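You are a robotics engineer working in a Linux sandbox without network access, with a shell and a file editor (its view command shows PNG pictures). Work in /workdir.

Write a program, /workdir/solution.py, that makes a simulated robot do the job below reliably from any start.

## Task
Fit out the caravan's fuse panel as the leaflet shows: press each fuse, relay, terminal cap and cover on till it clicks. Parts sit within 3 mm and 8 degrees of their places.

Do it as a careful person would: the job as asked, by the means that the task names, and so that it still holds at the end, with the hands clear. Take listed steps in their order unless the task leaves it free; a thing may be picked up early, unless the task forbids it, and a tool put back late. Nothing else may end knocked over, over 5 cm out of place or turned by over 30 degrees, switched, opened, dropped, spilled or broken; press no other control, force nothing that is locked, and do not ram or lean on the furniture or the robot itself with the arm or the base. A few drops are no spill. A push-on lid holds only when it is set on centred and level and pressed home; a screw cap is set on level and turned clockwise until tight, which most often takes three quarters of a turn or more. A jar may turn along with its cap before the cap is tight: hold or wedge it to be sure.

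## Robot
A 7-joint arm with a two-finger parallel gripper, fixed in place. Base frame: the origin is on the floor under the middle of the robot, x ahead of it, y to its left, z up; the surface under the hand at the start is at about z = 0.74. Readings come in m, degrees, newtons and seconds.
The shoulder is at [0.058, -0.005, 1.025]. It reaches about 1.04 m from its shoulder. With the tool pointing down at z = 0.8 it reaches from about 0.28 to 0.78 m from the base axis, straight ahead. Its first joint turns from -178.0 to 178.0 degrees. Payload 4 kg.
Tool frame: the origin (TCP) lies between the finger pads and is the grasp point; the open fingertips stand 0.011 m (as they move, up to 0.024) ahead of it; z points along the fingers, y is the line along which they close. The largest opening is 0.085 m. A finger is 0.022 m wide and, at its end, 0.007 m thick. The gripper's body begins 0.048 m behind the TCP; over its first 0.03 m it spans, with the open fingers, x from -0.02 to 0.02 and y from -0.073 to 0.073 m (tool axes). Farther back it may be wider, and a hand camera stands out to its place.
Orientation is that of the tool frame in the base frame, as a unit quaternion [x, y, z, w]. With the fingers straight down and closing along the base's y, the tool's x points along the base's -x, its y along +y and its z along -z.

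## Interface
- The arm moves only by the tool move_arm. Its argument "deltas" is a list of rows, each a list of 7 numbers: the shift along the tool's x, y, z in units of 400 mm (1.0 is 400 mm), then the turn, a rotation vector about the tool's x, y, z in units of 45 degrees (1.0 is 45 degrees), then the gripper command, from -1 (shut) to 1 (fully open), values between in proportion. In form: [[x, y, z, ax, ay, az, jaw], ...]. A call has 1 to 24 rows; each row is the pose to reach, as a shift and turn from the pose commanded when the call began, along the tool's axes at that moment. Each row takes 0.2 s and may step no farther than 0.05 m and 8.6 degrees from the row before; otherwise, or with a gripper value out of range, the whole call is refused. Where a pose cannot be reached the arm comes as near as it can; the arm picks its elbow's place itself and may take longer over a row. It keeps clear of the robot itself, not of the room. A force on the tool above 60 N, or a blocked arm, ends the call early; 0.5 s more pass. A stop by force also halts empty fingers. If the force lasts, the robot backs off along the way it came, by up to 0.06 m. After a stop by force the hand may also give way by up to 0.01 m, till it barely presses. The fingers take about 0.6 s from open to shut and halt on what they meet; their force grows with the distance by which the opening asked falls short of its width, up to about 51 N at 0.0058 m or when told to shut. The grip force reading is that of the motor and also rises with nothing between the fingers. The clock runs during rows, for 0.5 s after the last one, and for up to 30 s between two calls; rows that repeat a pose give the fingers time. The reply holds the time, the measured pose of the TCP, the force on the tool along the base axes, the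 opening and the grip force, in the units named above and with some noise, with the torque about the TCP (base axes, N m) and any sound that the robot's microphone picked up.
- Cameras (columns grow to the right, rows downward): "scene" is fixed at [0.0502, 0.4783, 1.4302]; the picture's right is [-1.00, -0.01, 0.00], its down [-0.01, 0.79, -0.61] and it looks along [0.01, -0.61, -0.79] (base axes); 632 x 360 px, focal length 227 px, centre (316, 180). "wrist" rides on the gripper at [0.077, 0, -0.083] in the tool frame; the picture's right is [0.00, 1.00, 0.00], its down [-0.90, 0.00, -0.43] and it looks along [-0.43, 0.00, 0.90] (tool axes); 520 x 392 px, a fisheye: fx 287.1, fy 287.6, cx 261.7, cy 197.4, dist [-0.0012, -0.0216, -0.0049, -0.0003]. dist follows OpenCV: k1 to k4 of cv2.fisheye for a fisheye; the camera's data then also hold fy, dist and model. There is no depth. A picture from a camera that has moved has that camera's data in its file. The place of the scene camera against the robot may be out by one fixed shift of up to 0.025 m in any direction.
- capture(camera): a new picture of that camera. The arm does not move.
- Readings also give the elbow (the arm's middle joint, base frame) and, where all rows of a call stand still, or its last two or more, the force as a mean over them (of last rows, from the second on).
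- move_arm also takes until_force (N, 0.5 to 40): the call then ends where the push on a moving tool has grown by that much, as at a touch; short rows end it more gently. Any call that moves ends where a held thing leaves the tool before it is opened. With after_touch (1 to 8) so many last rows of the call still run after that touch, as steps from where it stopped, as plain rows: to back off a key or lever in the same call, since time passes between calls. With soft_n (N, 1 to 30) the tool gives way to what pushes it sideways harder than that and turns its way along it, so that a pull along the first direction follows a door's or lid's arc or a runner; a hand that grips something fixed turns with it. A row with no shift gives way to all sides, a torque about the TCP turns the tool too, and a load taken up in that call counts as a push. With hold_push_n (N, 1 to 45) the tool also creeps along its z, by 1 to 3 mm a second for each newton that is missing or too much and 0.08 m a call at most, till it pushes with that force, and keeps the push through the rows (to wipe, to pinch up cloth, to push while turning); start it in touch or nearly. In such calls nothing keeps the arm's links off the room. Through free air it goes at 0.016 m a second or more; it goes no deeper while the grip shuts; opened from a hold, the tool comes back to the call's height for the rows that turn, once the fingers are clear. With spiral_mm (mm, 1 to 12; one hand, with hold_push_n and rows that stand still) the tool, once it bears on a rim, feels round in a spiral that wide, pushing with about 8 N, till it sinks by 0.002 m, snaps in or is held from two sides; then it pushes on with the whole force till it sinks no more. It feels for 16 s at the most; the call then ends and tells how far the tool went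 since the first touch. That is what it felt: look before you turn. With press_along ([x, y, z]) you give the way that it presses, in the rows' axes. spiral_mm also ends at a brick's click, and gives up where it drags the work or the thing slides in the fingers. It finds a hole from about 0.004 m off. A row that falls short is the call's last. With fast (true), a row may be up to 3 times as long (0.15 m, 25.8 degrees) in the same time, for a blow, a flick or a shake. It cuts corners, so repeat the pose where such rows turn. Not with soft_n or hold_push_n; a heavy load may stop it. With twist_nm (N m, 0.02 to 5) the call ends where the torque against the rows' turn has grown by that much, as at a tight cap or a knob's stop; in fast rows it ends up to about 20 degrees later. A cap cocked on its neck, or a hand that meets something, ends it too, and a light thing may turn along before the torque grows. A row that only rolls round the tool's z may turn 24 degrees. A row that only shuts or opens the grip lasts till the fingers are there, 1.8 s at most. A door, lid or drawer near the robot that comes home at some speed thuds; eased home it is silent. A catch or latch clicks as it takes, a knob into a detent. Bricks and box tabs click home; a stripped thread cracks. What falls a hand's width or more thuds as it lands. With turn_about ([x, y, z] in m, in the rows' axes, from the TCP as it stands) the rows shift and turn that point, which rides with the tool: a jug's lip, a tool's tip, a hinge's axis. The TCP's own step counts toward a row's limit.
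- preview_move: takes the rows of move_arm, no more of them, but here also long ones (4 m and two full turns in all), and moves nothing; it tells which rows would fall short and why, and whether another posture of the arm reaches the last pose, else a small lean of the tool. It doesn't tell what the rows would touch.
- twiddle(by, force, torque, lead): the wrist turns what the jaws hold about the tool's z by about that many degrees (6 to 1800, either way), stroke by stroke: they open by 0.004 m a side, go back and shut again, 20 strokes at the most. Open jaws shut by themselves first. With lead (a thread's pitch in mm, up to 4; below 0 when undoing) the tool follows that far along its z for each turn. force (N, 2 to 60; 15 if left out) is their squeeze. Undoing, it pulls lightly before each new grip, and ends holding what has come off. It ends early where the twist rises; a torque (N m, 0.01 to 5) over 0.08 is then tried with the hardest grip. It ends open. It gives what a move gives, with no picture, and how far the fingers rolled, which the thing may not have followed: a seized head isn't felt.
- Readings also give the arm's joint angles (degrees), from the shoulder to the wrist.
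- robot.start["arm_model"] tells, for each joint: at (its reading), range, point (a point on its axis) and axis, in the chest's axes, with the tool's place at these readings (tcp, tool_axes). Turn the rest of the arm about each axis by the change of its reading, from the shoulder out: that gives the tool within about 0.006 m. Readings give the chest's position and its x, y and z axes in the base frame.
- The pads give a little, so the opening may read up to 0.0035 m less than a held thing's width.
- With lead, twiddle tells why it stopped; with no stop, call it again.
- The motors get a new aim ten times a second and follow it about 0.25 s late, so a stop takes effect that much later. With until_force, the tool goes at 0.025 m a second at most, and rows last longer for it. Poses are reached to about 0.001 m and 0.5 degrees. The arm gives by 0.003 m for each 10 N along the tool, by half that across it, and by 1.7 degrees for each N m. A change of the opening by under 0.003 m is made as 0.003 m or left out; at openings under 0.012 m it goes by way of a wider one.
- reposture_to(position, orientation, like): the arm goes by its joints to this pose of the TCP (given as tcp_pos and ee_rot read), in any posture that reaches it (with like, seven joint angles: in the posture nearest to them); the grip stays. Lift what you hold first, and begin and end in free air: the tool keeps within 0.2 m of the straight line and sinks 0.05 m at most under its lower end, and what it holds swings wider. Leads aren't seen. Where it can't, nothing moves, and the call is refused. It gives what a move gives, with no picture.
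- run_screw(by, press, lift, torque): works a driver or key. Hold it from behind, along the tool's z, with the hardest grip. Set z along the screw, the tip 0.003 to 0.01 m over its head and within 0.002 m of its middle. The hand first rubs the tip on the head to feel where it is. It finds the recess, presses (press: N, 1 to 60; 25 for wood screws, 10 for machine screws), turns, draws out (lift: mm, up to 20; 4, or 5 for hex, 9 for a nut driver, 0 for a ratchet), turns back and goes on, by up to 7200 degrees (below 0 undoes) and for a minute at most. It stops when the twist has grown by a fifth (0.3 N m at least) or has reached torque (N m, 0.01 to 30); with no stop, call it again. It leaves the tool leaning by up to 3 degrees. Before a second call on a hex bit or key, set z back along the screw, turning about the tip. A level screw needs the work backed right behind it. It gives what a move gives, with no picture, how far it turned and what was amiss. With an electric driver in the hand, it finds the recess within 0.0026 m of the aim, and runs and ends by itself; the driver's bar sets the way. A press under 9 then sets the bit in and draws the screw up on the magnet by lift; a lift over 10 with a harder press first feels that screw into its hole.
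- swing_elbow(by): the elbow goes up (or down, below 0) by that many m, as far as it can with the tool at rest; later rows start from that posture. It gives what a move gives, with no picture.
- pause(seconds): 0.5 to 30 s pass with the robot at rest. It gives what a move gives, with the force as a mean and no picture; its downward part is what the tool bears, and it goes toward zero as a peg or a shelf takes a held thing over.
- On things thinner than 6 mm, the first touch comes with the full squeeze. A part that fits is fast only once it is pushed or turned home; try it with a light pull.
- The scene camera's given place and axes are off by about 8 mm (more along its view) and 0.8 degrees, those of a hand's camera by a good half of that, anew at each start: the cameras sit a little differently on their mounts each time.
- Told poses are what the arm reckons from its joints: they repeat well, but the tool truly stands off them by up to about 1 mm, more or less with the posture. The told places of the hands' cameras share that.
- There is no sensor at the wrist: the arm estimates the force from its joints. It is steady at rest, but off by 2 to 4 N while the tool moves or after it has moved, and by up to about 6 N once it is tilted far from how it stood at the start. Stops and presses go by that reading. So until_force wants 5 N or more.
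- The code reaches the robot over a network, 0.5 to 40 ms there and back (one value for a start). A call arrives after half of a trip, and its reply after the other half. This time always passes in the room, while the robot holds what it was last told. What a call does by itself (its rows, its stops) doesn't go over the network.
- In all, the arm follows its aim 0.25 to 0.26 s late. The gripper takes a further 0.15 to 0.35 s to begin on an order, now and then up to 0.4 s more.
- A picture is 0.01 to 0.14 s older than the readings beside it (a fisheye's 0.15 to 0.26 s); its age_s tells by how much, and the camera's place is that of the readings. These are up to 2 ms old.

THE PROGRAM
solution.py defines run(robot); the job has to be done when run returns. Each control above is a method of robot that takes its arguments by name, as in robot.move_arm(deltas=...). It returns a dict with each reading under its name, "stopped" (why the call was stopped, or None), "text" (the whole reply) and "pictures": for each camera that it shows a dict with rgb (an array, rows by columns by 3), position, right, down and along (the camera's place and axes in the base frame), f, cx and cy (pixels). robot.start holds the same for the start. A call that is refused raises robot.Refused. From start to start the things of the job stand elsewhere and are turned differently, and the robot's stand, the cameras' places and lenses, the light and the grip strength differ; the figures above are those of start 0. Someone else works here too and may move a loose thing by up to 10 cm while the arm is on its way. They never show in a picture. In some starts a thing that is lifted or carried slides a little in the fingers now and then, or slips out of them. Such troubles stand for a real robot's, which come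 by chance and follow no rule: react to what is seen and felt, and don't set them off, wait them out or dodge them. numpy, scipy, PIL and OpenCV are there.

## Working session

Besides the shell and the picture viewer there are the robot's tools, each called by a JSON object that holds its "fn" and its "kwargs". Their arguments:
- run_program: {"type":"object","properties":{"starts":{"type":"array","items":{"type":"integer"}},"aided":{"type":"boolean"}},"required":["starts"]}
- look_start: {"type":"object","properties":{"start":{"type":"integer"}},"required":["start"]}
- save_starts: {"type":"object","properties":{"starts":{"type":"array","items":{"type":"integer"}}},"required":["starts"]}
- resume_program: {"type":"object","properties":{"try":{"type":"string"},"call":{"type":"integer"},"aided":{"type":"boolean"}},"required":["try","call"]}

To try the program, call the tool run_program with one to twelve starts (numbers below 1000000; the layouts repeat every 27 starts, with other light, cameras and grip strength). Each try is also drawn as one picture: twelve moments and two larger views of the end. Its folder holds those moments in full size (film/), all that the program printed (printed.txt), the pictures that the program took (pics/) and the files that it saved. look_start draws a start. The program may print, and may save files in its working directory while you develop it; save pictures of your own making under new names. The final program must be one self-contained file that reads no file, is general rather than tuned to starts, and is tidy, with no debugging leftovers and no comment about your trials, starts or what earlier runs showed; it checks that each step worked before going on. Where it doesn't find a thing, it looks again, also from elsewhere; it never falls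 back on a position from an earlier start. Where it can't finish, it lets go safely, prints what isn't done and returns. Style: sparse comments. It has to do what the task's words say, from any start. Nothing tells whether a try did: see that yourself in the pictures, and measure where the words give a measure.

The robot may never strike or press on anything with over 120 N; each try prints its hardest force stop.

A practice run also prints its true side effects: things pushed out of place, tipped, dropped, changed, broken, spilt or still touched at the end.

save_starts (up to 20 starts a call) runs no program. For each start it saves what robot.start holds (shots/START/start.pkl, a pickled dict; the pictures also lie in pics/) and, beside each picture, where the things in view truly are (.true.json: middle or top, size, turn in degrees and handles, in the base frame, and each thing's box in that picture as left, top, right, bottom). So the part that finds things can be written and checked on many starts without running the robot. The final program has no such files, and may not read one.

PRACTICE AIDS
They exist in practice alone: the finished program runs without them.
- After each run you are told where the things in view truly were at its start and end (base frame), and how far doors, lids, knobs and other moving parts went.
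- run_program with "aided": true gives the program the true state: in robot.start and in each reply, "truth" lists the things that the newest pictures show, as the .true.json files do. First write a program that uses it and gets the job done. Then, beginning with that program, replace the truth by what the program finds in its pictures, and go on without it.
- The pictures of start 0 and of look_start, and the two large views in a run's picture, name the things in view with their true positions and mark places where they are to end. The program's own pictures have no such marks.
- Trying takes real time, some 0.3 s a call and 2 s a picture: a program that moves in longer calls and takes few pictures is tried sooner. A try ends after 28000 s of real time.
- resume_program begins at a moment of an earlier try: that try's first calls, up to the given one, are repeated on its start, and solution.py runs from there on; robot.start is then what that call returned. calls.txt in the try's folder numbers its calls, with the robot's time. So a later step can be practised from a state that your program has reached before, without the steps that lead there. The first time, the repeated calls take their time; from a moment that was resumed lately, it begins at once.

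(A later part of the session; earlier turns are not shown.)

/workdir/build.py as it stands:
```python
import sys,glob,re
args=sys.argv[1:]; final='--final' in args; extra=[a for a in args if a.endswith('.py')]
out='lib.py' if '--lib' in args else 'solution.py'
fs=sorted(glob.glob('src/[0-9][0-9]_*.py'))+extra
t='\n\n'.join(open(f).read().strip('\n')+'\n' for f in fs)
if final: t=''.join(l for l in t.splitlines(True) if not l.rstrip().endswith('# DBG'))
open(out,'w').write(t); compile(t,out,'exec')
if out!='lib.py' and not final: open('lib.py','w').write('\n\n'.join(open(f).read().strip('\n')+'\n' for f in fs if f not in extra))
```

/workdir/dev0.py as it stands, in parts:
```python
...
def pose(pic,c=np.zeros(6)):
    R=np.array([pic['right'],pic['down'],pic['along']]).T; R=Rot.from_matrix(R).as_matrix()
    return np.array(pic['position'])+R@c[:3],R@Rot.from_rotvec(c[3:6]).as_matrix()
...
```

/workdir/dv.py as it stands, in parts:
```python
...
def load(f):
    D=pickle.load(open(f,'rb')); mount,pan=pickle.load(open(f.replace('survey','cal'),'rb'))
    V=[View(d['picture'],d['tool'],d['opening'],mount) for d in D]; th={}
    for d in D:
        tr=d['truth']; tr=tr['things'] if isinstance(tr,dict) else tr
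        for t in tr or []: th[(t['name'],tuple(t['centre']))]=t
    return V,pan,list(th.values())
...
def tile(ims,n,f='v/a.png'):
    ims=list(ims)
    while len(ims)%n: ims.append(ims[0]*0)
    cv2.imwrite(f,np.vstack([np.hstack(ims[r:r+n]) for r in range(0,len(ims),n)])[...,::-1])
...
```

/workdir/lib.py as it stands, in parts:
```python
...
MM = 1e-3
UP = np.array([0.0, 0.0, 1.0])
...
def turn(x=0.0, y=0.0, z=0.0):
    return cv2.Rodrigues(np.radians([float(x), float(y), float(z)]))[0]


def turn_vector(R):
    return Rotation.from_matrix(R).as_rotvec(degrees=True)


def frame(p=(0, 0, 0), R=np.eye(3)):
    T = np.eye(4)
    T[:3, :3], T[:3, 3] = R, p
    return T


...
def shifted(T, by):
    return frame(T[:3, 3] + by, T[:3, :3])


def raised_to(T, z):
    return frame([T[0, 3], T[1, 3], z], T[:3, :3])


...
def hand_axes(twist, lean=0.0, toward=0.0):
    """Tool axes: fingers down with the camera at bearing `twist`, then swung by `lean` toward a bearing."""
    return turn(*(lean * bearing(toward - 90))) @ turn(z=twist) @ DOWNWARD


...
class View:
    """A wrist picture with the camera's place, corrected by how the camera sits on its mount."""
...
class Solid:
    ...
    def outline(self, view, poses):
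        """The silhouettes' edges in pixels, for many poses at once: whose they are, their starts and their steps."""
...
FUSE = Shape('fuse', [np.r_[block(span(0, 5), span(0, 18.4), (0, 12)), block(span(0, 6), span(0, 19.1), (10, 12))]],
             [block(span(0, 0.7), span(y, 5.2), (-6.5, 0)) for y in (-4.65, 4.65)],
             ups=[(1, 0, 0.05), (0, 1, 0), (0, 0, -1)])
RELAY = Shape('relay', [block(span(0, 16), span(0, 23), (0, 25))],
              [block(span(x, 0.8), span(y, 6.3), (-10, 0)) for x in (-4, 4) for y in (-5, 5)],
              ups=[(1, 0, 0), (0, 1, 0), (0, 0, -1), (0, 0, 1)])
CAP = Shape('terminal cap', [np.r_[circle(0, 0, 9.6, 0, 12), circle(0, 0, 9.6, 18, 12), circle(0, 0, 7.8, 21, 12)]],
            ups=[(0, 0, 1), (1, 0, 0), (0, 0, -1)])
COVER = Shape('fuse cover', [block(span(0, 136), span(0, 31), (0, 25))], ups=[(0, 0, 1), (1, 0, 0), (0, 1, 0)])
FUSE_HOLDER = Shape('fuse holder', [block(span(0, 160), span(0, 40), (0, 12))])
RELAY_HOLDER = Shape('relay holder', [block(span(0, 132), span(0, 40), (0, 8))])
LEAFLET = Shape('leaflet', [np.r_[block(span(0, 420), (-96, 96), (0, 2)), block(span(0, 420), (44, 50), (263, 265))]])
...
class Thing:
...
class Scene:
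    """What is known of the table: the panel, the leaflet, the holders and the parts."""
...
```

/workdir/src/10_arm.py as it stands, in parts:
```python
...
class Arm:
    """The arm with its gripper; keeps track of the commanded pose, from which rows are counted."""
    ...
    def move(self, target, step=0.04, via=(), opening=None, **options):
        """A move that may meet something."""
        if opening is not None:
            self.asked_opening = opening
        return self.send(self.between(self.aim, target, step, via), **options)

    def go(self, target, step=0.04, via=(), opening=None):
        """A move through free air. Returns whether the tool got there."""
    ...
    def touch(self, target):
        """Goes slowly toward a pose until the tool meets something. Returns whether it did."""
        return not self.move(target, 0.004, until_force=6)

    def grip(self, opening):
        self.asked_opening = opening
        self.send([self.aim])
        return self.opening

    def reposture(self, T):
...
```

```bash
cd /workdir && cat src/xkin.py src/xbase.py; head -5 runs/017_start29/calls.txt; python3 -c "
import pickle,glob
f=sorted(glob.glob('shots/*/start.pkl'))[0]; s=pickle.load(open(f,'rb')); print(s.keys()); print(s['arm_model']); print(s['text'])"; ls; cat dv.py
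```

```text
class Kin:
    def __init__(s,start):
        m=start['arm_model']; P=np.array(m['point'])+start['chest position'];A=np.array(m['axis']);tcp=np.array(m['tcp'])+start['chest position'];T=np.array(m['tool_axes']).T
        for j in range(6,-1,-1):
            R=Rot.from_rotvec(A[j]/np.linalg.norm(A[j])*np.radians(-m['at'][j])).as_matrix()
            P[j+1:]=(P[j+1:]-P[j])@R.T+P[j];A[j+1:]=A[j+1:]@R.T;tcp=R@(tcp-P[j])+P[j];T=R@T
        s.P,s.A,s.tcp,s.T=P,np.round(A),tcp,np.round(T); s.lim=np.array(m['range'])
    def fk(s,q):
        R=np.eye(3);t=np.zeros(3);P=[];A=[]
        for j in range(7):
            P.append(R@s.P[j]+t);A.append(R@s.A[j])
            r=Rot.from_rotvec(s.A[j]*np.radians(q[j])).as_matrix()
            t=t+R@(s.P[j]-r@s.P[j]);R=R@r
        return R@s.tcp+t,R@s.T,np.array(P),np.array(A)
    def ik(s,p,R,q3=0):
        best=None
        az=np.degrees(np.arctan2(p[1],p[0]-0.06))
        for q5 in (0,80,-80):
          for q6 in (60,-60):
            for q7 in (0,120,-120):
                q=np.array([az,45,q3,80,q5,q6,q7],float)
                for it in range(40):
                    a,B,P,A=s.fk(q)
                    e=np.r_[p-a,Rot.from_matrix(R@B.T).as_rotvec()*0.3]
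                    if np.linalg.norm(e)<1e-5: break
                    J=np.vstack([np.cross(A,a-P).T,A.T*0.3]);J[:,2]=0
                    dq=np.degrees(J.T@np.linalg.solve(J@J.T+1e-4*np.eye(6),e))
                    q+=dq*min(1,25/np.abs(dq).max())
                q=(q+180)%360-180
                if np.linalg.norm(e)<1e-4 and (q>s.lim[:,0]).all() and (q<s.lim[:,1]).all():
                    c=abs(q[4])+abs(q[6])
                    if best is None or c<best[0]: best=(c,q)
        return None if best is None else best[1]
def repost(a,K,p,R,q3=0):
    q=K.ik(np.array(p),R,q3); t=time.time(); t0=a.d['time_s']; q0=a.d['joint angles']
    d=a.r.reposture_to(position=[float(x) for x in p],orientation=[float(x) for x in Rot.from_matrix(R).as_quat()],like=None if q is None else [float(x) for x in q])
    a.take(d); a.cp=np.array(p,float); a.cR=R
    print('repost',np.round(q),d['joint angles'],'maxdq',np.abs(np.array(q0)-d['joint angles']).max().round(),'dt',round(d['time_s']-t0,1),round(time.time()-t,1),np.round((a.p-p)*1e3,1),d['stopped'])
    return d
def lowR(az,th):
    t=np.array([np.cos(np.radians(az)),np.sin(np.radians(az)),0]);up=np.array([0,0,1.]);c,s=np.cos(np.radians(th)),np.sin(np.radians(th))
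    z=c*t-s*up;x=s*t+c*up
    return np.array([x,np.cross(z,x),z]).T
def J(w): return w/0.0425-1
def brief(tag,d): print(tag,d['tcp_pos'],'F',d['wrist_force'],'T',d['ft_torque'],'w',d['grip_width'],d['grip_force'],'t',d['time_s'],(d['stopped'] or '')[:60],{k:v for k,v in d.items() if k not in('stopped','text','time_s','tcp_pos','ee_rot','wrist_force','ft_torque','grip_width','grip_force','joint angles','elbow',"joints allow a turn about the tool's z of",'chest position','chest axes','pictures','truth')})
def G(a,tag,*k,**kw):
    d=a.go(*k,say=False,**kw); brief(tag,d); return d
def S(a,n):
    time.sleep(0.3); d=a.r.capture(camera='wrist'); d['p']=a.p; d['R']=a.R; pickle.dump(d,open(n+'.pkl','wb'))
    return d
import numpy as np, cv2, pickle, time
from scipy.spatial.transform import Rotation as Rot

def Rz(a): return Rot.from_euler('z',a,degrees=True).as_matrix()
def Ry(a): return Rot.from_euler('y',a,degrees=True).as_matrix()
def Rx(a): return Rot.from_euler('x',a,degrees=True).as_matrix()
DOWN=np.diag([-1.,1,-1])
class Arm:
    def __init__(s,robot):
        s.r=robot; s.take(robot.start); s.jaw=1.0; s.n=0
        s.cp=s.p.copy(); s.cR=s.R.copy()
    def take(s,d):
        s.d=d; s.p=np.array(d['tcp_pos']); s.R=Rot.from_quat(d['ee_rot']).as_matrix()
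    def go(s,p=None,R=None,jaw=None,step=0.045,turn=8,hold=0,say=True,**kw):
        p=s.cp if p is None else np.array(p,float); R=s.cR if R is None else R
        if jaw is not None: s.jaw=jaw
        while True:
            dp=s.cR.T@(p-s.cp); rv=Rot.from_matrix(s.cR.T@R).as_rotvec(degrees=True)
            n=int(max(1,np.ceil(np.linalg.norm(dp)/step),np.ceil(np.linalg.norm(rv)/turn)))
            m=min(n,24-hold)
            rows=[[*(dp*i/n/0.4),*(rv*i/n/45),s.jaw] for i in range(1,m+1)]
            rows+=[rows[-1]]*hold
            t=time.time()
            d=s.r.move_arm(deltas=[[float(x) for x in r] for r in rows],**kw); s.take(d)
            s.cp=s.cp+s.cR@dp*m/n; s.cR=s.cR@Rot.from_rotvec(rv*m/n,degrees=True).as_matrix()
            if say: print('go',np.round(s.cp,4),'err mm',np.round((s.p-s.cp)*1e3,1),np.round(Rot.from_matrix(s.cR.T@s.R).as_rotvec(degrees=True),2),'F',d['wrist_force'],'w',d['grip_width'],d['grip_force'],'t',d['time_s'],d['stopped'],list(d['pictures']),round(time.time()-t,2),d['joint angles'],[k for k in d if 'sound' in k])
            if d['stopped']:
                s.cp=s.p.copy(); s.cR=s.R.copy(); return d
            if m==n: return d
    def snap(s,name,cam='wrist'):
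        d=s.r.capture(camera=cam)
        pickle.dump(d,open(name+'.pkl','wb'))
        return d
1 7.9 s reposture_to
2 8.2 s capture
3 10.3 s move_arm
4 10.6 s capture
5 13.7 s move_arm
dict_keys(['stopped', 'text', 'time_s', 'tcp_pos', 'ee_rot', 'wrist_force', 'ft_torque', 'grip_width', 'grip_force', 'joint angles', 'elbow', 'chest position', 'chest axes', 'pictures', 'arm_model'])
{'at': [-24.29, 35.96, -53.98, 80.67, 29.06, 77.9, 149.57], 'range': [[-175.0, 175.0], [-126.0, 126.0], [-175.0, 175.0], [2.0, 145.0], [-175.0, 175.0], [-117.0, 117.0], [-175.0, 175.0]], 'point': [[0.06, 0.0, -0.1284], [0.0578, -0.0049, 0.0], [0.1678, -0.0615, 0.1703], [0.2781, -0.1072, 0.3436], [0.4516, 0.0011, 0.303], [0.5408, 0.0537, 0.2808], [0.5408, 0.0538, 0.1133]], 'axis': [[0.0, 0.0, 1.0], [0.4114, 0.9115, 0.0], [-0.5352, 0.2416, -0.8095], [-0.3548, 0.8054, 0.4749], [-0.8433, -0.495, 0.2095], [-0.5063, 0.8624, -0.0001], [-0.0002, 0.0, 1.0]], 'slides': [False, False, False, False, False, False, False], 'tcp': [0.5408, 0.0538, -0.0287], 'tool_axes': [[-1.0, 0.0003, -0.0002], [0.0003, 1.0, 0.0], [0.0002, 0.0, -1.0]]}
time_s: 0.0
tcp_pos: [0.5409, 0.0541, 0.9962]
ee_rot: [0.0, 1.0, 0.0, 0.0]
wrist_force: [0.0, 0.0, 0.0]
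ft_torque: [0.0, 0.0, 0.0]
grip_width: 0.0851
grip_force: 0.1
joint angles: [-24.3, 36.0, -54.0, 80.7, 29.1, 77.9, 149.6]
elbow: [0.2779, -0.1071, 1.368]
chest position: [-0.0, -0.0, 1.0248]
chest axes: [[1.0, 0.0004, 0.0], [-0.0004, 1.0, 0.0], [0.0, 0.0, 1.0]]
Q0.pkl
ba.py
ba2.py
build.py
cal0.npy
cal0.pkl
crop.py
dev0.py
dv.py
e1.py
e10.py
e11.py
e12.py
e2.py
e3.py
e4.py
e5.py
e6.py
e7.py
e8.py
e9.py
hv.py
lib.py
lst.py
mont.py
obs.npy
or1.py
pics
runs
shots
solution.py
src
start0
sv.py
t1.py
t2.py
t3.py
t4.py
v
x1.py
x2.py
x3.py
x4.py
zoom.py
from lib import *
import glob,sys
SETS=sorted(glob.glob('runs/01[56]_*/survey.pkl'))
def load(f):
    D=pickle.load(open(f,'rb')); mount,pan=pickle.load(open(f.replace('survey','cal'),'rb'))
    V=[View(d['picture'],d['tool'],d['opening'],mount) for d in D]; th={}
    for d in D:
        tr=d['truth']; tr=tr['things'] if isinstance(tr,dict) else tr
        for t in tr or []: th[(t['name'],tuple(t['centre']))]=t
    return V,pan,list(th.values())
def crop(v,p,half,out,img=None):
    c=v.project(np.array(p)); s=out/(2*half); M=np.array([[s,0,out/2-0.5-s*c[0]],[0,s,out/2-0.5-s*c[1]]])
    return cv2.warpAffine(v.rgb if img is None else img,M,(out,out),flags=cv2.INTER_CUBIC).clip(0,255).astype(np.uint8),M
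def tile(ims,n,f='v/a.png'):
    ims=list(ims)
    while len(ims)%n: ims.append(ims[0]*0)
    cv2.imwrite(f,np.vstack([np.hstack(ims[r:r+n]) for r in range(0,len(ims),n)])[...,::-1])
def best_views(V,p):
    p=np.array(p); return sorted([v for v in V if v.shows(p+np.array([[0,0,0],[.012,0,0],[-.012,0,0],[0,.012,0],[0,-.012,0]])).all()],key=lambda v:np.linalg.norm(v.eye-p)**3/(v.eye[2]-0.74))
```

```bash
cd /workdir && python3 - <<'E'
import json,glob
for f in glob.glob('shots/0/pics/*true.json')+glob.glob('shots/0/*true.json'):
    d=json.load(open(f)); d=d['things'] if isinstance(d,dict) else d
    print(f)
    for t in d: print(t['name'],t.get('centre') or t.get('top'),t.get('size'))
E
cat > x5.py <<'E'
def run(robot):
    arm = Arm(robot); data = []
    def rec(tag):
        data.append((tag, arm.aim.copy(), arm.pose.copy(), arm.joints.copy(), arm.force.copy(), np.array(arm.reply['ft_torque'])))
    arm.reposture(frame([0.5, 0, 0.9], hand_axes(0)))
    arm.grip(0)
    for k, (x, y, z, twist, lean) in enumerate([(0.55, 0.0, 0.7683, -90, 0), (0.61, 0.02, 0.7683, -90, 0), (0.43, 0.0, 0.74, -90, 0), (0.55, 0.0, 0.7683, -90, 25), (0.55, 0.0, 0.7683, 0, 25)]):
        R = hand_axes(twist, lean, twist + 180)
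        home = frame(np.array([x, y, z]) - 0.024 * R[:, 2] + 0.011 * np.sin(np.radians(lean)) * UP, R)
        arm.go(raised_to(arm.aim, 0.86)); arm.go(raised_to(home, 0.86)); arm.go(shifted(home, 0.008 * UP)); rec((k, 'free'))
        arm.touch(shifted(home, -0.004 * UP)); rec((k, 'touch'))
        base = arm.pose.copy()
        for step in [(0, 0, -3), (0, 0, -6), (0, 0, -12), (0, 0, -18), (-3, 0, -18), (-6, 0, -18), (-6, 3, -18), (-6, -3, -18), (-6, 0, -18), (-8, 0, -24), (-4, 0, -12), (-2, 0, -6), (0, 0, 0)]:
            arm.move(shifted(base, np.array(step) * MM), 0.006); rec((k, step))
    arm.go(raised_to(arm.aim, 0.86))
    pickle.dump((data, robot.start['arm_model']), open('comp.pkl', 'wb'))
E
python3 build.py x5.py
```

```text
shots/0/pics/000_wrist.true.json
red fuse [0.688, -0.188, 0.743] [0.006, 0.019, 0.019]
orange fuse [0.693, 0.157, 0.743] [0.006, 0.019, 0.019]
blue fuse [0.599, 0.294, 0.743] [0.006, 0.019, 0.019]
red fuse [0.653, 0.106, 0.743] [0.006, 0.019, 0.019]
yellow fuse [0.745, -0.314, 0.743] [0.006, 0.019, 0.019]
blue fuse [0.557, -0.43, 0.743] [0.006, 0.019, 0.019]
green fuse [0.495, 0.427, 0.743] [0.006, 0.019, 0.019]
orange fuse [0.661, -0.479, 0.743] [0.006, 0.019, 0.019]
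yellow fuse [0.427, 0.044, 0.743] [0.006, 0.019, 0.019]
red fuse [0.466, -0.292, 0.743] [0.006, 0.019, 0.019]
black relay [0.581, -0.173, 0.748] [0.016, 0.023, 0.035]
purple relay [0.667, -0.235, 0.748] [0.016, 0.023, 0.035]
black relay [0.632, -0.152, 0.748] [0.016, 0.023, 0.035]
red terminal cap [0.676, -0.128, 0.751] [0.019, 0.019, 0.021]
black terminal cap [0.718, -0.451, 0.751] [0.019, 0.019, 0.021]
fuse cover [0.666, -0.016, 0.752] [0.136, 0.031, 0.025]
shots/0/pics/000_scene.true.json
red fuse [0.688, -0.188, 0.743] [0.006, 0.019, 0.019]
orange fuse [0.693, 0.157, 0.743] [0.006, 0.019, 0.019]
blue fuse [0.599, 0.294, 0.743] [0.006, 0.019, 0.019]
red fuse [0.653, 0.106, 0.743] [0.006, 0.019, 0.019]
yellow fuse [0.745, -0.314, 0.743] [0.006, 0.019, 0.019]
blue fuse [0.557, -0.43, 0.743] [0.006, 0.019, 0.019]
green fuse [0.495, 0.427, 0.743] [0.006, 0.019, 0.019]
orange fuse [0.661, -0.479, 0.743] [0.006, 0.019, 0.019]
yellow fuse [0.427, 0.044, 0.743] [0.006, 0.019, 0.019]
red fuse [0.466, -0.292, 0.743] [0.006, 0.019, 0.019]
black relay [0.581, -0.173, 0.748] [0.016, 0.023, 0.035]
purple relay [0.667, -0.235, 0.748] [0.016, 0.023, 0.035]
black relay [0.632, -0.152, 0.748] [0.016, 0.023, 0.035]
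red terminal cap [0.676, -0.128, 0.751] [0.019, 0.019, 0.021]
black terminal cap [0.718, -0.451, 0.751] [0.019, 0.019, 0.021]
fuse cover [0.666, -0.016, 0.752] [0.136, 0.031, 0.025]
```

```bash
cd /workdir && sed -i 's/(0.43, 0.0, 0.74/(0.43, -0.02, 0.74/' x5.py && python3 build.py x5.py
```

```text
(no output)
```

{"fn": "run_program", "kwargs": {"starts": [0]}}

```text
start 0: the program ran to its end; ended at 91 s after 88 calls; force stops 0; side effects: none; picture: runs/018_start0/film.png
truly, at the start (base frame, m): red fuse middle [0.688, -0.188, 0.743], turned -164.0 degrees; orange fuse middle [0.693, 0.157, 0.743], turned -31.0 degrees; blue fuse middle [0.599, 0.294, 0.743], turned -170.0 degrees; red fuse middle [0.653, 0.106, 0.743], turned -177.0 degrees; yellow fuse middle [0.745, -0.314, 0.743], turned -52.0 degrees; blue fuse middle [0.557, -0.43, 0.743], turned 55.0 degrees; green fuse middle [0.495, 0.427, 0.743], turned 151.0 degrees; orange fuse middle [0.661, -0.479, 0.743], turned -16.0 degrees; yellow fuse middle [0.427, 0.044, 0.743], turned -107.0 degrees; red fuse middle [0.466, -0.292, 0.743], turned 98.0 degrees; black relay middle [0.581, -0.173, 0.748], turned 75.0 degrees; purple relay middle [0.667, -0.235, 0.748], turned 174.0 degrees; black relay middle [0.632, -0.152, 0.748], turned -103.0 degrees; red terminal cap middle [0.676, -0.128, 0.751], turned 165.0 degrees; black terminal cap middle [0.718, -0.451, 0.751], turned 107.0 degrees; fuse cover middle [0.666, -0.016, 0.752], turned 78.0 degrees
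truly, at the end (base frame, m): red fuse middle [0.688, -0.188, 0.743], turned -164.0 degrees; orange fuse middle [0.693, 0.157, 0.743], turned -31.0 degrees; blue fuse middle [0.599, 0.294, 0.743], turned -170.0 degrees; red fuse middle [0.653, 0.106, 0.743], turned -177.0 degrees; blue fuse middle [0.557, -0.43, 0.743], turned 55.0 degrees; green fuse middle [0.495, 0.427, 0.743], turned 151.0 degrees; yellow fuse middle [0.427, 0.044, 0.743], turned -107.0 degrees; red fuse middle [0.466, -0.292, 0.743], turned 98.0 degrees; black relay middle [0.581, -0.173, 0.748], turned 75.0 degrees; purple relay middle [0.667, -0.235, 0.748], turned 174.0 degrees; black relay middle [0.632, -0.152, 0.748], turned -103.0 degrees; red terminal cap middle [0.676, -0.128, 0.751], turned 165.0 degrees; fuse cover middle [0.666, -0.016, 0.752], turned 78.0 degrees; fuse cover middle [0.7, 0.387, 0.752], turned 16.0 degrees; fuse panel leaflet middle [0.85, 0.01, 0.873], turned -95.0 degrees; relay holder middle [0.61, -0.28, 0.747], turned -90.0 degrees
```

```bash
cd /workdir && cat > e13.py <<'E'
from lib import *
data,model=pickle.load(open('runs/018_start0/comp.pkl','rb'))
def jac(q):
    P=np.array(model['point'])+[0,0,1.0248];A=np.array(model['axis']);R=np.eye(3);t=np.zeros(3);PP=[];AA=[]
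    for j in range(7):
        PP.append(R@P[j]+t);AA.append(R@A[j]); r=turn(*(A[j]*(q[j]-model['at'][j])))
        t=t+R@(P[j]-r@P[j]);R=R@r
    tcp=R@(np.array(model['tcp'])+[0,0,1.0248])+t
    return np.vstack([np.cross(AA,tcp-np.array(PP)).T,np.array(AA).T])
rows=[]
for tag,aim,pose,q,F,T in data:
    lag=np.r_[(pose-aim)[:3,3]/MM,turn_vector(pose[:3,:3]@aim[:3,:3].T)]
    print(tag,'lag',lag.round(1),'F',F,'T',T, q.round() if tag[1]=='free' else '')
    if tag[1] not in('free','touch'): rows.append((tag[0],jac(q),lag,np.r_[F,T]))
E
python3 e13.py | cut -c1-170
```

```text
(0, 'free') lag [ 0.2 -0.2 -0.1 -0.2 -0.1  0.1] F [-0.7 -0.7 -0.1] T [0.05 0.07 0.03] [ 14.  42.  22.  97. -20.  44. -73.]
(0, 'touch') lag [0. 0. 0. 0. 0. 0.] F [-0.6  0.5  2. ] T [-0.1   0.2  -0.04] 
(0, (0, 0, -3)) lag [ 0.2  0.   2.9  0.1 -0.1  0. ] F [-2.1  0.4  7. ] T [-0.09  0.24 -0.03] 
(0, (0, 0, -6)) lag [ 0.2  0.   5.9  0.1 -0.1  0. ] F [-4.   0.4 12.8] T [-0.1   0.28 -0.04] 
(0, (0, 0, -12)) lag [ 0.2  0.  11.9  0.1 -0.2  0. ] F [-7.7  0.4 24.4] T [-0.12  0.38 -0.04] 
(0, (0, 0, -18)) lag [ 0.2 -0.1 17.9  0.1 -0.2  0. ] F [-11.4   0.4  35.9] T [-0.13  0.47 -0.05] 
(0, (-3, 0, -18)) lag [ 3.  -0.1 17.9  0.1 -0.6  0. ] F [-6.8  0.5 34.5] T [-0.12  0.39 -0.05] 
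(0, (-6, 0, -18)) lag [ 5.8 -0.1 17.9  0.1 -1.1  0. ] F [-1.5  0.5 32.4] T [-0.13  0.3  -0.05] 
(0, (-6, 3, -18)) lag [ 5.8 -3.  17.9 -0.  -1.1  0. ] F [-1.5 -3.3 32.3] T [-0.1   0.28  0.02] 
(0, (-6, -3, -18)) lag [ 5.8  2.9 17.9  0.2 -1.1  0. ] F [-1.4  4.2 32.3] T [-0.14  0.28 -0.12] 
(0, (-6, 0, -18)) lag [ 5.8 -0.1 17.9  0.2 -1.1  0. ] F [-1.4  0.5 32.2] T [-0.13  0.29 -0.05] 
(0, (-8, 0, -24)) lag [ 7.7 -0.1 23.9  0.1 -1.4  0. ] F [-2.7  0.5 42.7] T [-0.14  0.34 -0.05] 
(0, (-4, 0, -12)) lag [ 4.   0.  11.9  0.1 -0.7  0. ] F [-1.1  0.5 22. ] T [-0.1   0.25 -0.05] 
(0, (-2, 0, -6)) lag [ 2.1  0.   5.9  0.1 -0.4  0. ] F [-1.1  0.6 11.9] T [-0.08  0.21 -0.07] 
(0, (0, 0, 0)) lag [ 0.1  0.   0.  -0.  -0.  -0. ] F [-0.3  0.7  1.8] T [-0.12  0.17 -0.05] 
(1, 'free') lag [ 0.1  0.2 -0.1 -0.1 -0.1 -0. ] F [0.2 0.1 0.8] T [0.04 0.13 0.15] [ 14.  48.  22.  83. -20.  52. -76.]
(1, 'touch') lag [0. 0. 0. 0. 0. 0.] F [0.  1.2 1.4] T [-0.09  0.3   0.12] 
(1, (0, 0, -3)) lag [ 0.1  0.1  3.   0.1 -0.1  0. ] F [-1.3  1.3  5.8] T [-0.06  0.35  0.13] 
(1, (0, 0, -6)) lag [ 0.1  0.1  5.9  0.1 -0.1  0. ] F [-3.3  1.2 11. ] T [-0.08  0.39  0.13] 
(1, (0, 0, -12)) lag [ 0.2  0.1 11.9  0.2  0.1  0. ] F [-7.8  1.2 21.9] T [-0.16  0.5   0.07] 
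(1, (0, 0, -18)) lag [ 0.2  0.1 17.9  0.1  0.1 -0. ] F [-11.5   1.2  31.7] T [-0.16  0.53  0.08] 
(1, (-3, 0, -18)) lag [ 3.   0.1 17.9  0.1 -0.2  0. ] F [-6.5  1.1 30. ] T [-0.14  0.36  0.09] 
(1, (-6, 0, -18)) lag [ 5.8  0.1 17.9  0.1 -0.7  0. ] F [-2.1  1.2 28.2] T [-0.13  0.29  0.07] 
(1, (-6, 3, -18)) lag [ 5.8 -2.8 17.9 -0.1 -0.7  0. ] F [-2.  -2.3 28.2] T [-0.1   0.29  0.15] 
(1, (-6, -3, -18)) lag [ 5.8  3.1 17.9  0.2 -0.7  0. ] F [-2.   4.8 28.2] T [-0.14  0.28  0.01] 
(1, (-6, 0, -18)) lag [ 5.8  0.1 17.9  0.1 -0.7  0. ] F [-2.   1.2 28.1] T [-0.13  0.29  0.07] 
(1, (-8, 0, -24)) lag [ 7.7  0.1 23.9  0.2 -1.1  0. ] F [-2.2  1.1 37. ] T [-0.15  0.32  0.06] 
(1, (-4, 0, -12)) lag [ 4.   0.1 11.9  0.1 -0.4  0. ] F [-0.9  1.1 19.1] T [-0.1   0.24  0.07] 
(1, (-2, 0, -6)) lag [ 2.1  0.1  5.9  0.1 -0.1  0. ] F [-0.4  1.2  9.8] T [-0.1   0.21  0.07] 
(1, (0, 0, 0)) lag [ 0.4  0.2  0.   0.1  0.2 -0. ] F [-0.2  1.2  0.9] T [-0.06  0.19  0.09] 
(2, 'free') lag [ 0.5 -0.1 -0.1 -0.1  0.2 -0. ] F [-0.2  1.3  0.5] T [-0.3  -0.09  0.14] [ 10.  36.  18. 121. -24.  27. -64.]
(2, 'touch') lag [0. 0. 0. 0. 0. 0.] F [-0.2  0.7  1.1] T [-0.21 -0.04  0.2 ] 
(2, (0, 0, -3)) lag [-0.1  0.   2.9 -0.  -0.  -0. ] F [-1.8  0.7  8.3] T [-0.22 -0.01  0.2 ] 
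(2, (0, 0, -6)) lag [-0.1  0.   5.9 -0.  -0.  -0. ] F [-3.2  0.7 15.5] T [-0.22  0.03  0.19] 
(2, (0, 0, -12)) lag [-0.1  0.  11.9 -0.  -0.2 -0. ] F [-6.2  0.7 29.7] T [-0.25  0.11  0.21] 
(2, (0, 0, -18)) lag [-0.2  0.  17.9 -0.  -0.3 -0. ] F [-9.2  0.6 44.9] T [-0.27  0.19  0.25] 
(2, (-3, 0, -18)) lag [ 2.7  0.  17.9 -0.1 -0.6  0. ] F [-4.7  0.9 43.2] T [-0.27  0.1   0.25] 
(2, (-6, 0, -18)) lag [ 5.5  0.  17.9  0.  -1.  -0. ] F [-0.8  1.6 41.8] T [-0.22  0.06  0.26] 
(2, (-6, 3, -18)) lag [ 5.5 -3.  17.9 -0.2 -1.   0. ] F [-1.1 -3.9 41.8] T [-0.2   0.08  0.32] 
(2, (-6, -3, -18)) lag [ 5.5  2.9 17.9  0.2 -1.  -0. ] F [-0.4  7.1 41.8] T [-0.22  0.05  0.14] 
(2, (-6, 0, -18)) lag [ 5.5 -0.1 17.9  0.1 -1.1 -0. ] F [-0.8  1.9 41.8] T [-0.27  0.08  0.26] 
(2, (-8, 0, -24)) lag [ 7.6 -0.1 23.9  0.1 -1.4 -0. ] F [-1.   2.3 55.3] T [-0.29  0.11  0.25] 
(2, (-4, 0, -12)) lag [ 3.9 -0.1 11.9  0.1 -0.7 -0. ] F [ 0.1  1.1 28. ] T [-0.26  0.04  0.22] 
(2, (-2, 0, -6)) lag [ 2.  -0.1  5.9  0.1 -0.4 -0. ] F [ 0.1  0.8 14.6] T [-0.23  0.    0.19] 
(2, (0, 0, 0)) lag [ 0.   0.   0.   0.1  0.1 -0. ] F [0.  0.7 1.4] T [-0.17  0.03  0.2 ] 
(3, 'free') lag [ 0.4 -0.3 -0.4  0.2 -0.1 -0.1] F [-1.   1.1  0.4] T [-0.16  0.21  0.02] [ -9.  46.  11.  93. -39.  57. -46.]
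(3, 'touch') lag [0. 0. 0. 0. 0. 0.] F [-1.2 -0.3  2.6] T [-0.05  0.22 -0.08] 
(3, (0, 0, -3)) lag [ 0.2  0.2  3.   0.1 -0.1 -0. ] F [-2.6  0.   7.6] T [-0.05  0.26 -0.07] 
(3, (0, 0, -6)) lag [ 0.2  0.2  5.9  0.2 -0.   0.2] F [-4.2  0.  13.4] T [-0.05  0.31 -0.09] 
(3, (0, 0, -12)) lag [ 0.1  0.1 11.9  0.3 -0.1  0.1] F [-7.5  0.1 24.8] T [-0.06  0.41 -0.12] 
(3, (0, 0, -18)) lag [ 0.1  0.1 17.9  0.3 -0.2  0.1] F [-10.7   0.1  36.2] T [-0.05  0.49 -0.11] 
(3, (-3, 0, -18)) lag [ 2.9  0.1 17.9  0.2 -0.6  0.2] F [-6.1  0.7 34.9] T [-0.03  0.38 -0.1 ] 
(3, (-6, 0, -18)) lag [ 5.7  0.1 17.9  0.2 -1.1  0.1] F [-0.2  1.1 32.9] T [-0.02  0.24 -0.08] 
(3, (-6, 3, -18)) lag [ 5.7 -2.7 17.9 -0.1 -1.1  0.1] F [-0.2 -2.2 32.8] T [-0.12  0.24 -0.02] 
(3, (-6, -3, -18)) lag [ 5.7  3.  17.9  0.5 -1.2  0.1] F [ 0.2  4.4 32.3] T [ 0.07  0.22 -0.15] 
(3, (-6, 0, -18)) lag [ 5.7  0.1 17.9  0.2 -1.1  0.1] F [ 0.2  1.1 32.8] T [-0.02  0.23 -0.07] 
(3, (-8, 0, -24)) lag [ 7.5  0.1 23.9  0.3 -1.4  0.1] F [ 0.   1.3 43. ] T [-0.01  0.25 -0.11] 
(3, (-4, 0, -12)) lag [ 3.9  0.2 11.9  0.2 -0.7  0.1] F [-0.6  0.9 22.7] T [-0.02  0.24 -0.07] 
(3, (-2, 0, -6)) lag [ 2.   0.2  6.   0.2 -0.4  0.1] F [-0.9  0.6 12.3] T [-0.04  0.25 -0.07] 
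(3, (0, 0, 0)) lag [ 0.1  0.2  0.   0.   0.  -0. ] F [-0.7  0.1  2.2] T [-0.06  0.22 -0.09] 
(4, 'free') lag [-0.3  0.5 -0.6 -0.1  0.1  0.1] F [-0.3  0.8  1.2] T [-0.16  0.17  0.27] [ 1. 59.  2. 62. -1. 85.  1.]
(4, 'touch') lag [0. 0. 0. 0. 0. 0.] F [0. 1. 2.] T [-0.26  0.25  0.28] 
(4, (0, 0, -3)) lag [ 0.  -0.1  3.   0.   0.   0. ] F [-1.5  0.9  6.7] T [-0.26  0.29  0.28] 
(4, (0, 0, -6)) lag [ 0.  -0.1  5.9  0.   0.   0. ] F [-3.1  0.8 12.2] T [-0.25  0.34  0.28] 
(4, (0, 0, -12)) lag [ 0.  -0.1 11.9  0.   0.   0. ] F [-6.4  0.7 23.3] T [-0.25  0.43  0.26] 
(4, (0, 0, -18)) lag [ 0.  -0.1 17.9 -0.   0.1 -0. ] F [-9.8  0.6 34.4] T [-0.24  0.51  0.27] 
(4, (-3, 0, -18)) lag [ 2.8 -0.1 17.9  0.  -0.4  0. ] F [-3.9  1.4 33.9] T [-0.32  0.34  0.28] 
(4, (-6, 0, -18)) lag [ 5.5 -0.1 17.9  0.  -0.9  0. ] F [ 0.2  1.3 32.1] T [-0.3   0.2   0.26] 
(4, (-6, 3, -18)) lag [ 5.5 -2.9 17.9 -0.2 -0.9  0.1] F [ 0.5 -2.1 31.8] T [-0.37  0.2   0.28] 
(4, (-6, -3, -18)) lag [ 5.5  2.8 17.9  0.2 -0.9  0.1] F [ 0.4  4.7 31.7] T [-0.22  0.2   0.21] 
(4, (-6, 0, -18)) lag [ 5.5 -0.1 17.9  0.1 -0.9  0.1] F [ 0.4  1.4 31.7] T [-0.3   0.2   0.27] 
(4, (-8, 0, -24)) lag [ 7.6 -0.2 23.7  0.  -1.3  0. ] F [ 0.9  1.3 41.7] T [-0.3   0.18  0.27] 
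(4, (-4, 0, -12)) lag [ 3.9 -0.2 11.7  0.  -0.7  0. ] F [ 0.6  1.3 22.1] T [-0.29  0.19  0.26] 
(4, (-2, 0, -6)) lag [ 2.  -0.2  5.7  0.  -0.2  0. ] F [ 1.2  1.6 11.8] T [-0.32  0.19  0.28] 
(4, (0, 0, 0)) lag [ 0.  -0.3 -0.2  0.   0.   0. ] F [0.2 1.7 1.5] T [-0.33  0.24  0.24] 
```

```bash
cd /workdir && python3 build.py && grep -n "picture\|SEAT\|TROUBLE\|seen\|refit\|END" runs/017_start0/log.txt | awk '/SEAT cover/{f=1} f' | cut -c1-150 | head -70
```

```text
391:SEAT cover of the back row 288.7
395:   picture 39
397:   picture 40
401:   seen clear fuse cover at [ 0.6655 -0.0172  0.7555] yaw 78.0 up [0. 1. 0.] q 0.88 n 29449
405:   picture 41
406:   refit clear fuse cover at [ 0.6662 -0.013   0.7555] yaw 78.2 up [0. 1. 0.] q 1.00 n 8298 moved [0.7187 4.2481 0.    ]
414:  TROUBLE cover of the back row the fingers did not close on it squarely
419:   picture 42
421:   picture 43
425:   seen clear fuse cover at [ 0.6648 -0.0164  0.7555] yaw 78.2 up [0. 1. 0.] q 0.88 n 29100
429:   picture 44
430:   refit clear fuse cover at [ 0.6654 -0.0183  0.7555] yaw 78.3 up [0. 1. 0.] q 1.00 n 8563 moved [ 0.5953 -1.8772  0.    ]
438:  TROUBLE cover of the back row the fingers did not close on it squarely
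443:   picture 45
445:   picture 46
449:   seen clear fuse cover at [ 0.6658 -0.0165  0.7555] yaw 78.3 up [0. 1. 0.] q 0.88 n 29316
453:   picture 47
454:   refit clear fuse cover at [ 0.6673 -0.0091  0.7555] yaw 77.7 up [0. 1. 0.] q 0.96 n 8648 moved [1.5508 7.4343 0.    ]
463:  TROUBLE cover of the back row the fingers did not close on it squarely
467:   picture 48
471:   picture 49
475:   seen clear fuse cover at [ 0.6658 -0.0159  0.7525] yaw 78.1 up [0. 0. 1.] q 0.95 n 29481
479:   picture 50
480:   refit clear fuse cover at [ 0.6668 -0.0093  0.7525] yaw 78.2 up [0. 0. 1.] q 0.92 n 10394 moved [0.9566 6.6442 0.    ]
615:  END cover of the back row height 3.8 clicks 0
616:  TROUBLE cover of the back row it did not click
620:   picture 51
622:   picture 52
626:   picture 53
628:   picture 54
629:   seen white fuse holder at [ 0.5251 -0.2858  0.746 ] yaw 90.0 up [0. 0. 1.] q 0.93 n 37214
630:   seen red fuse at [ 0.4652 -0.2933  0.7426] yaw 97.4 up [1.   0.   0.05] q 0.91 n 1247
634:   picture 55
636:   picture 56
638:   seen clear fuse cover at [0.6986 0.385  0.7555] yaw 16.1 up [0. 1. 0.] q 0.92 n 28380
641:   picture 57
642:   refit clear fuse cover at [0.6995 0.3858 0.7555] yaw 16.0 up [0. 1. 0.] q 1.00 n 7568 moved [0.9791 0.8085 0.    ]
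650:  TROUBLE cover of the back row the fingers did not close on it squarely
654:   picture 58
656:   picture 59
659:   seen clear fuse cover at [0.6986 0.3848 0.7555] yaw 16.1 up [0. 1. 0.] q 0.91 n 28093
662:   picture 60
663:   refit clear fuse cover at [0.6986 0.3844 0.7555] yaw 16.5 up [0. 1. 0.] q 1.00 n 6204 moved [ 0.0202 -0.4263  0.    ]
671:  TROUBLE cover of the back row the fingers did not close on it squarely
675:   picture 61
677:   picture 62
679:   seen clear fuse cover at [0.7001 0.3841 0.7555] yaw 16.4 up [0. 1. 0.] q 0.93 n 28277
682:   picture 63
683:   refit clear fuse cover at [0.6999 0.3833 0.7555] yaw 16.6 up [0. 1. 0.] q 1.00 n 8548 moved [-0.2057 -0.8175  0.    ]
692:  TROUBLE cover of the back row the fingers did not close on it squarely
696:   picture 64
698:   picture 65
700:   seen clear fuse cover at [0.6998 0.3818 0.7555] yaw 16.6 up [0. 1. 0.] q 0.92 n 28254
703:   picture 66
704:   refit clear fuse cover at [0.7014 0.3823 0.7555] yaw 16.2 up [0. 1. 0.] q 0.99 n 6605 moved [1.6016 0.462  0.    ]
712:  TROUBLE cover of the back row the fingers did not close on it squarely
716:   picture 67
718:   picture 68
719:   seen clear fuse cover at [0.7004 0.3812 0.7555] yaw 16.3 up [0. 1. 0.] q 0.93 n 27916
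722:   picture 69
723:   refit clear fuse cover at [0.7014 0.3811 0.7555] yaw 15.3 up [0. 1. 0.] q 1.00 n 7705 moved [ 0.9395 -0.0751  0.    ]
732:  TROUBLE cover of the back row the fingers did not close on it squarely
736:   picture 70
738:   picture 71
740:   seen clear fuse cover at [0.7006 0.3802 0.7555] yaw 15.7 up [0. 1. 0.] q 0.92 n 27977
743:   picture 72
744:   refit clear fuse cover at [0.7    0.3802 0.7555] yaw 15.5 up [0. 1. 0.] q 1.00 n 6985 moved [-0.5664  0.0249  0.    ]
752:  TROUBLE cover of the back row the fingers did not close on it squarely
756:   picture 73
758:   picture 74
```

```bash
cd /workdir && cat >> dv.py <<'E'
SH={s.name:s for s in (FUSE,RELAY,CAP,COVER,FUSE_HOLDER,RELAY_HOLDER,LEAFLET)}
def shot(run,n):
    pic,tool,op,mount,sc=pickle.load(open(glob.glob(f'runs/{run}*')[0]+f'/p{n:03d}.pkl','rb'))
    v=View(pic,tool,op,mount); S=None
    if sc:
        S=Scene.__new__(Scene); S.panel,S.gains,S.edge,th=sc; S.table=S.panel[2,3]; S.things=[]
        for name,paint,pose,fitted in th:
            t=Thing(SH[name],paint,pose); t.fitted=fitted; S.things.append(t)
        S.paint(v)
    return v,S
def draw(im,v,t,M=np.eye(2,3),col=(0,255,0)):
    for solid in (t.shape.body,t.shape.blades):
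        if solid:
            _,a,d=solid.outline(v,t.pose[None])
            for p,q in zip(a,a+d): cv2.line(im,tuple(np.round((M@[*p,1])*8).astype(int)),tuple(np.round((M@[*q,1])*8).astype(int)),col,1,cv2.LINE_AA,3)
    return im
E
python3 - <<'E'
from dv import *
ims=[]
for n in (39,41,50,51):
    v,S=shot('017_start0',n); ims.append(cv2.resize(v.rgb.astype(np.uint8),None,fx=1.5,fy=1.5,interpolation=cv2.INTER_CUBIC))
tile(ims,2)
E
```

```text
(no output)
```

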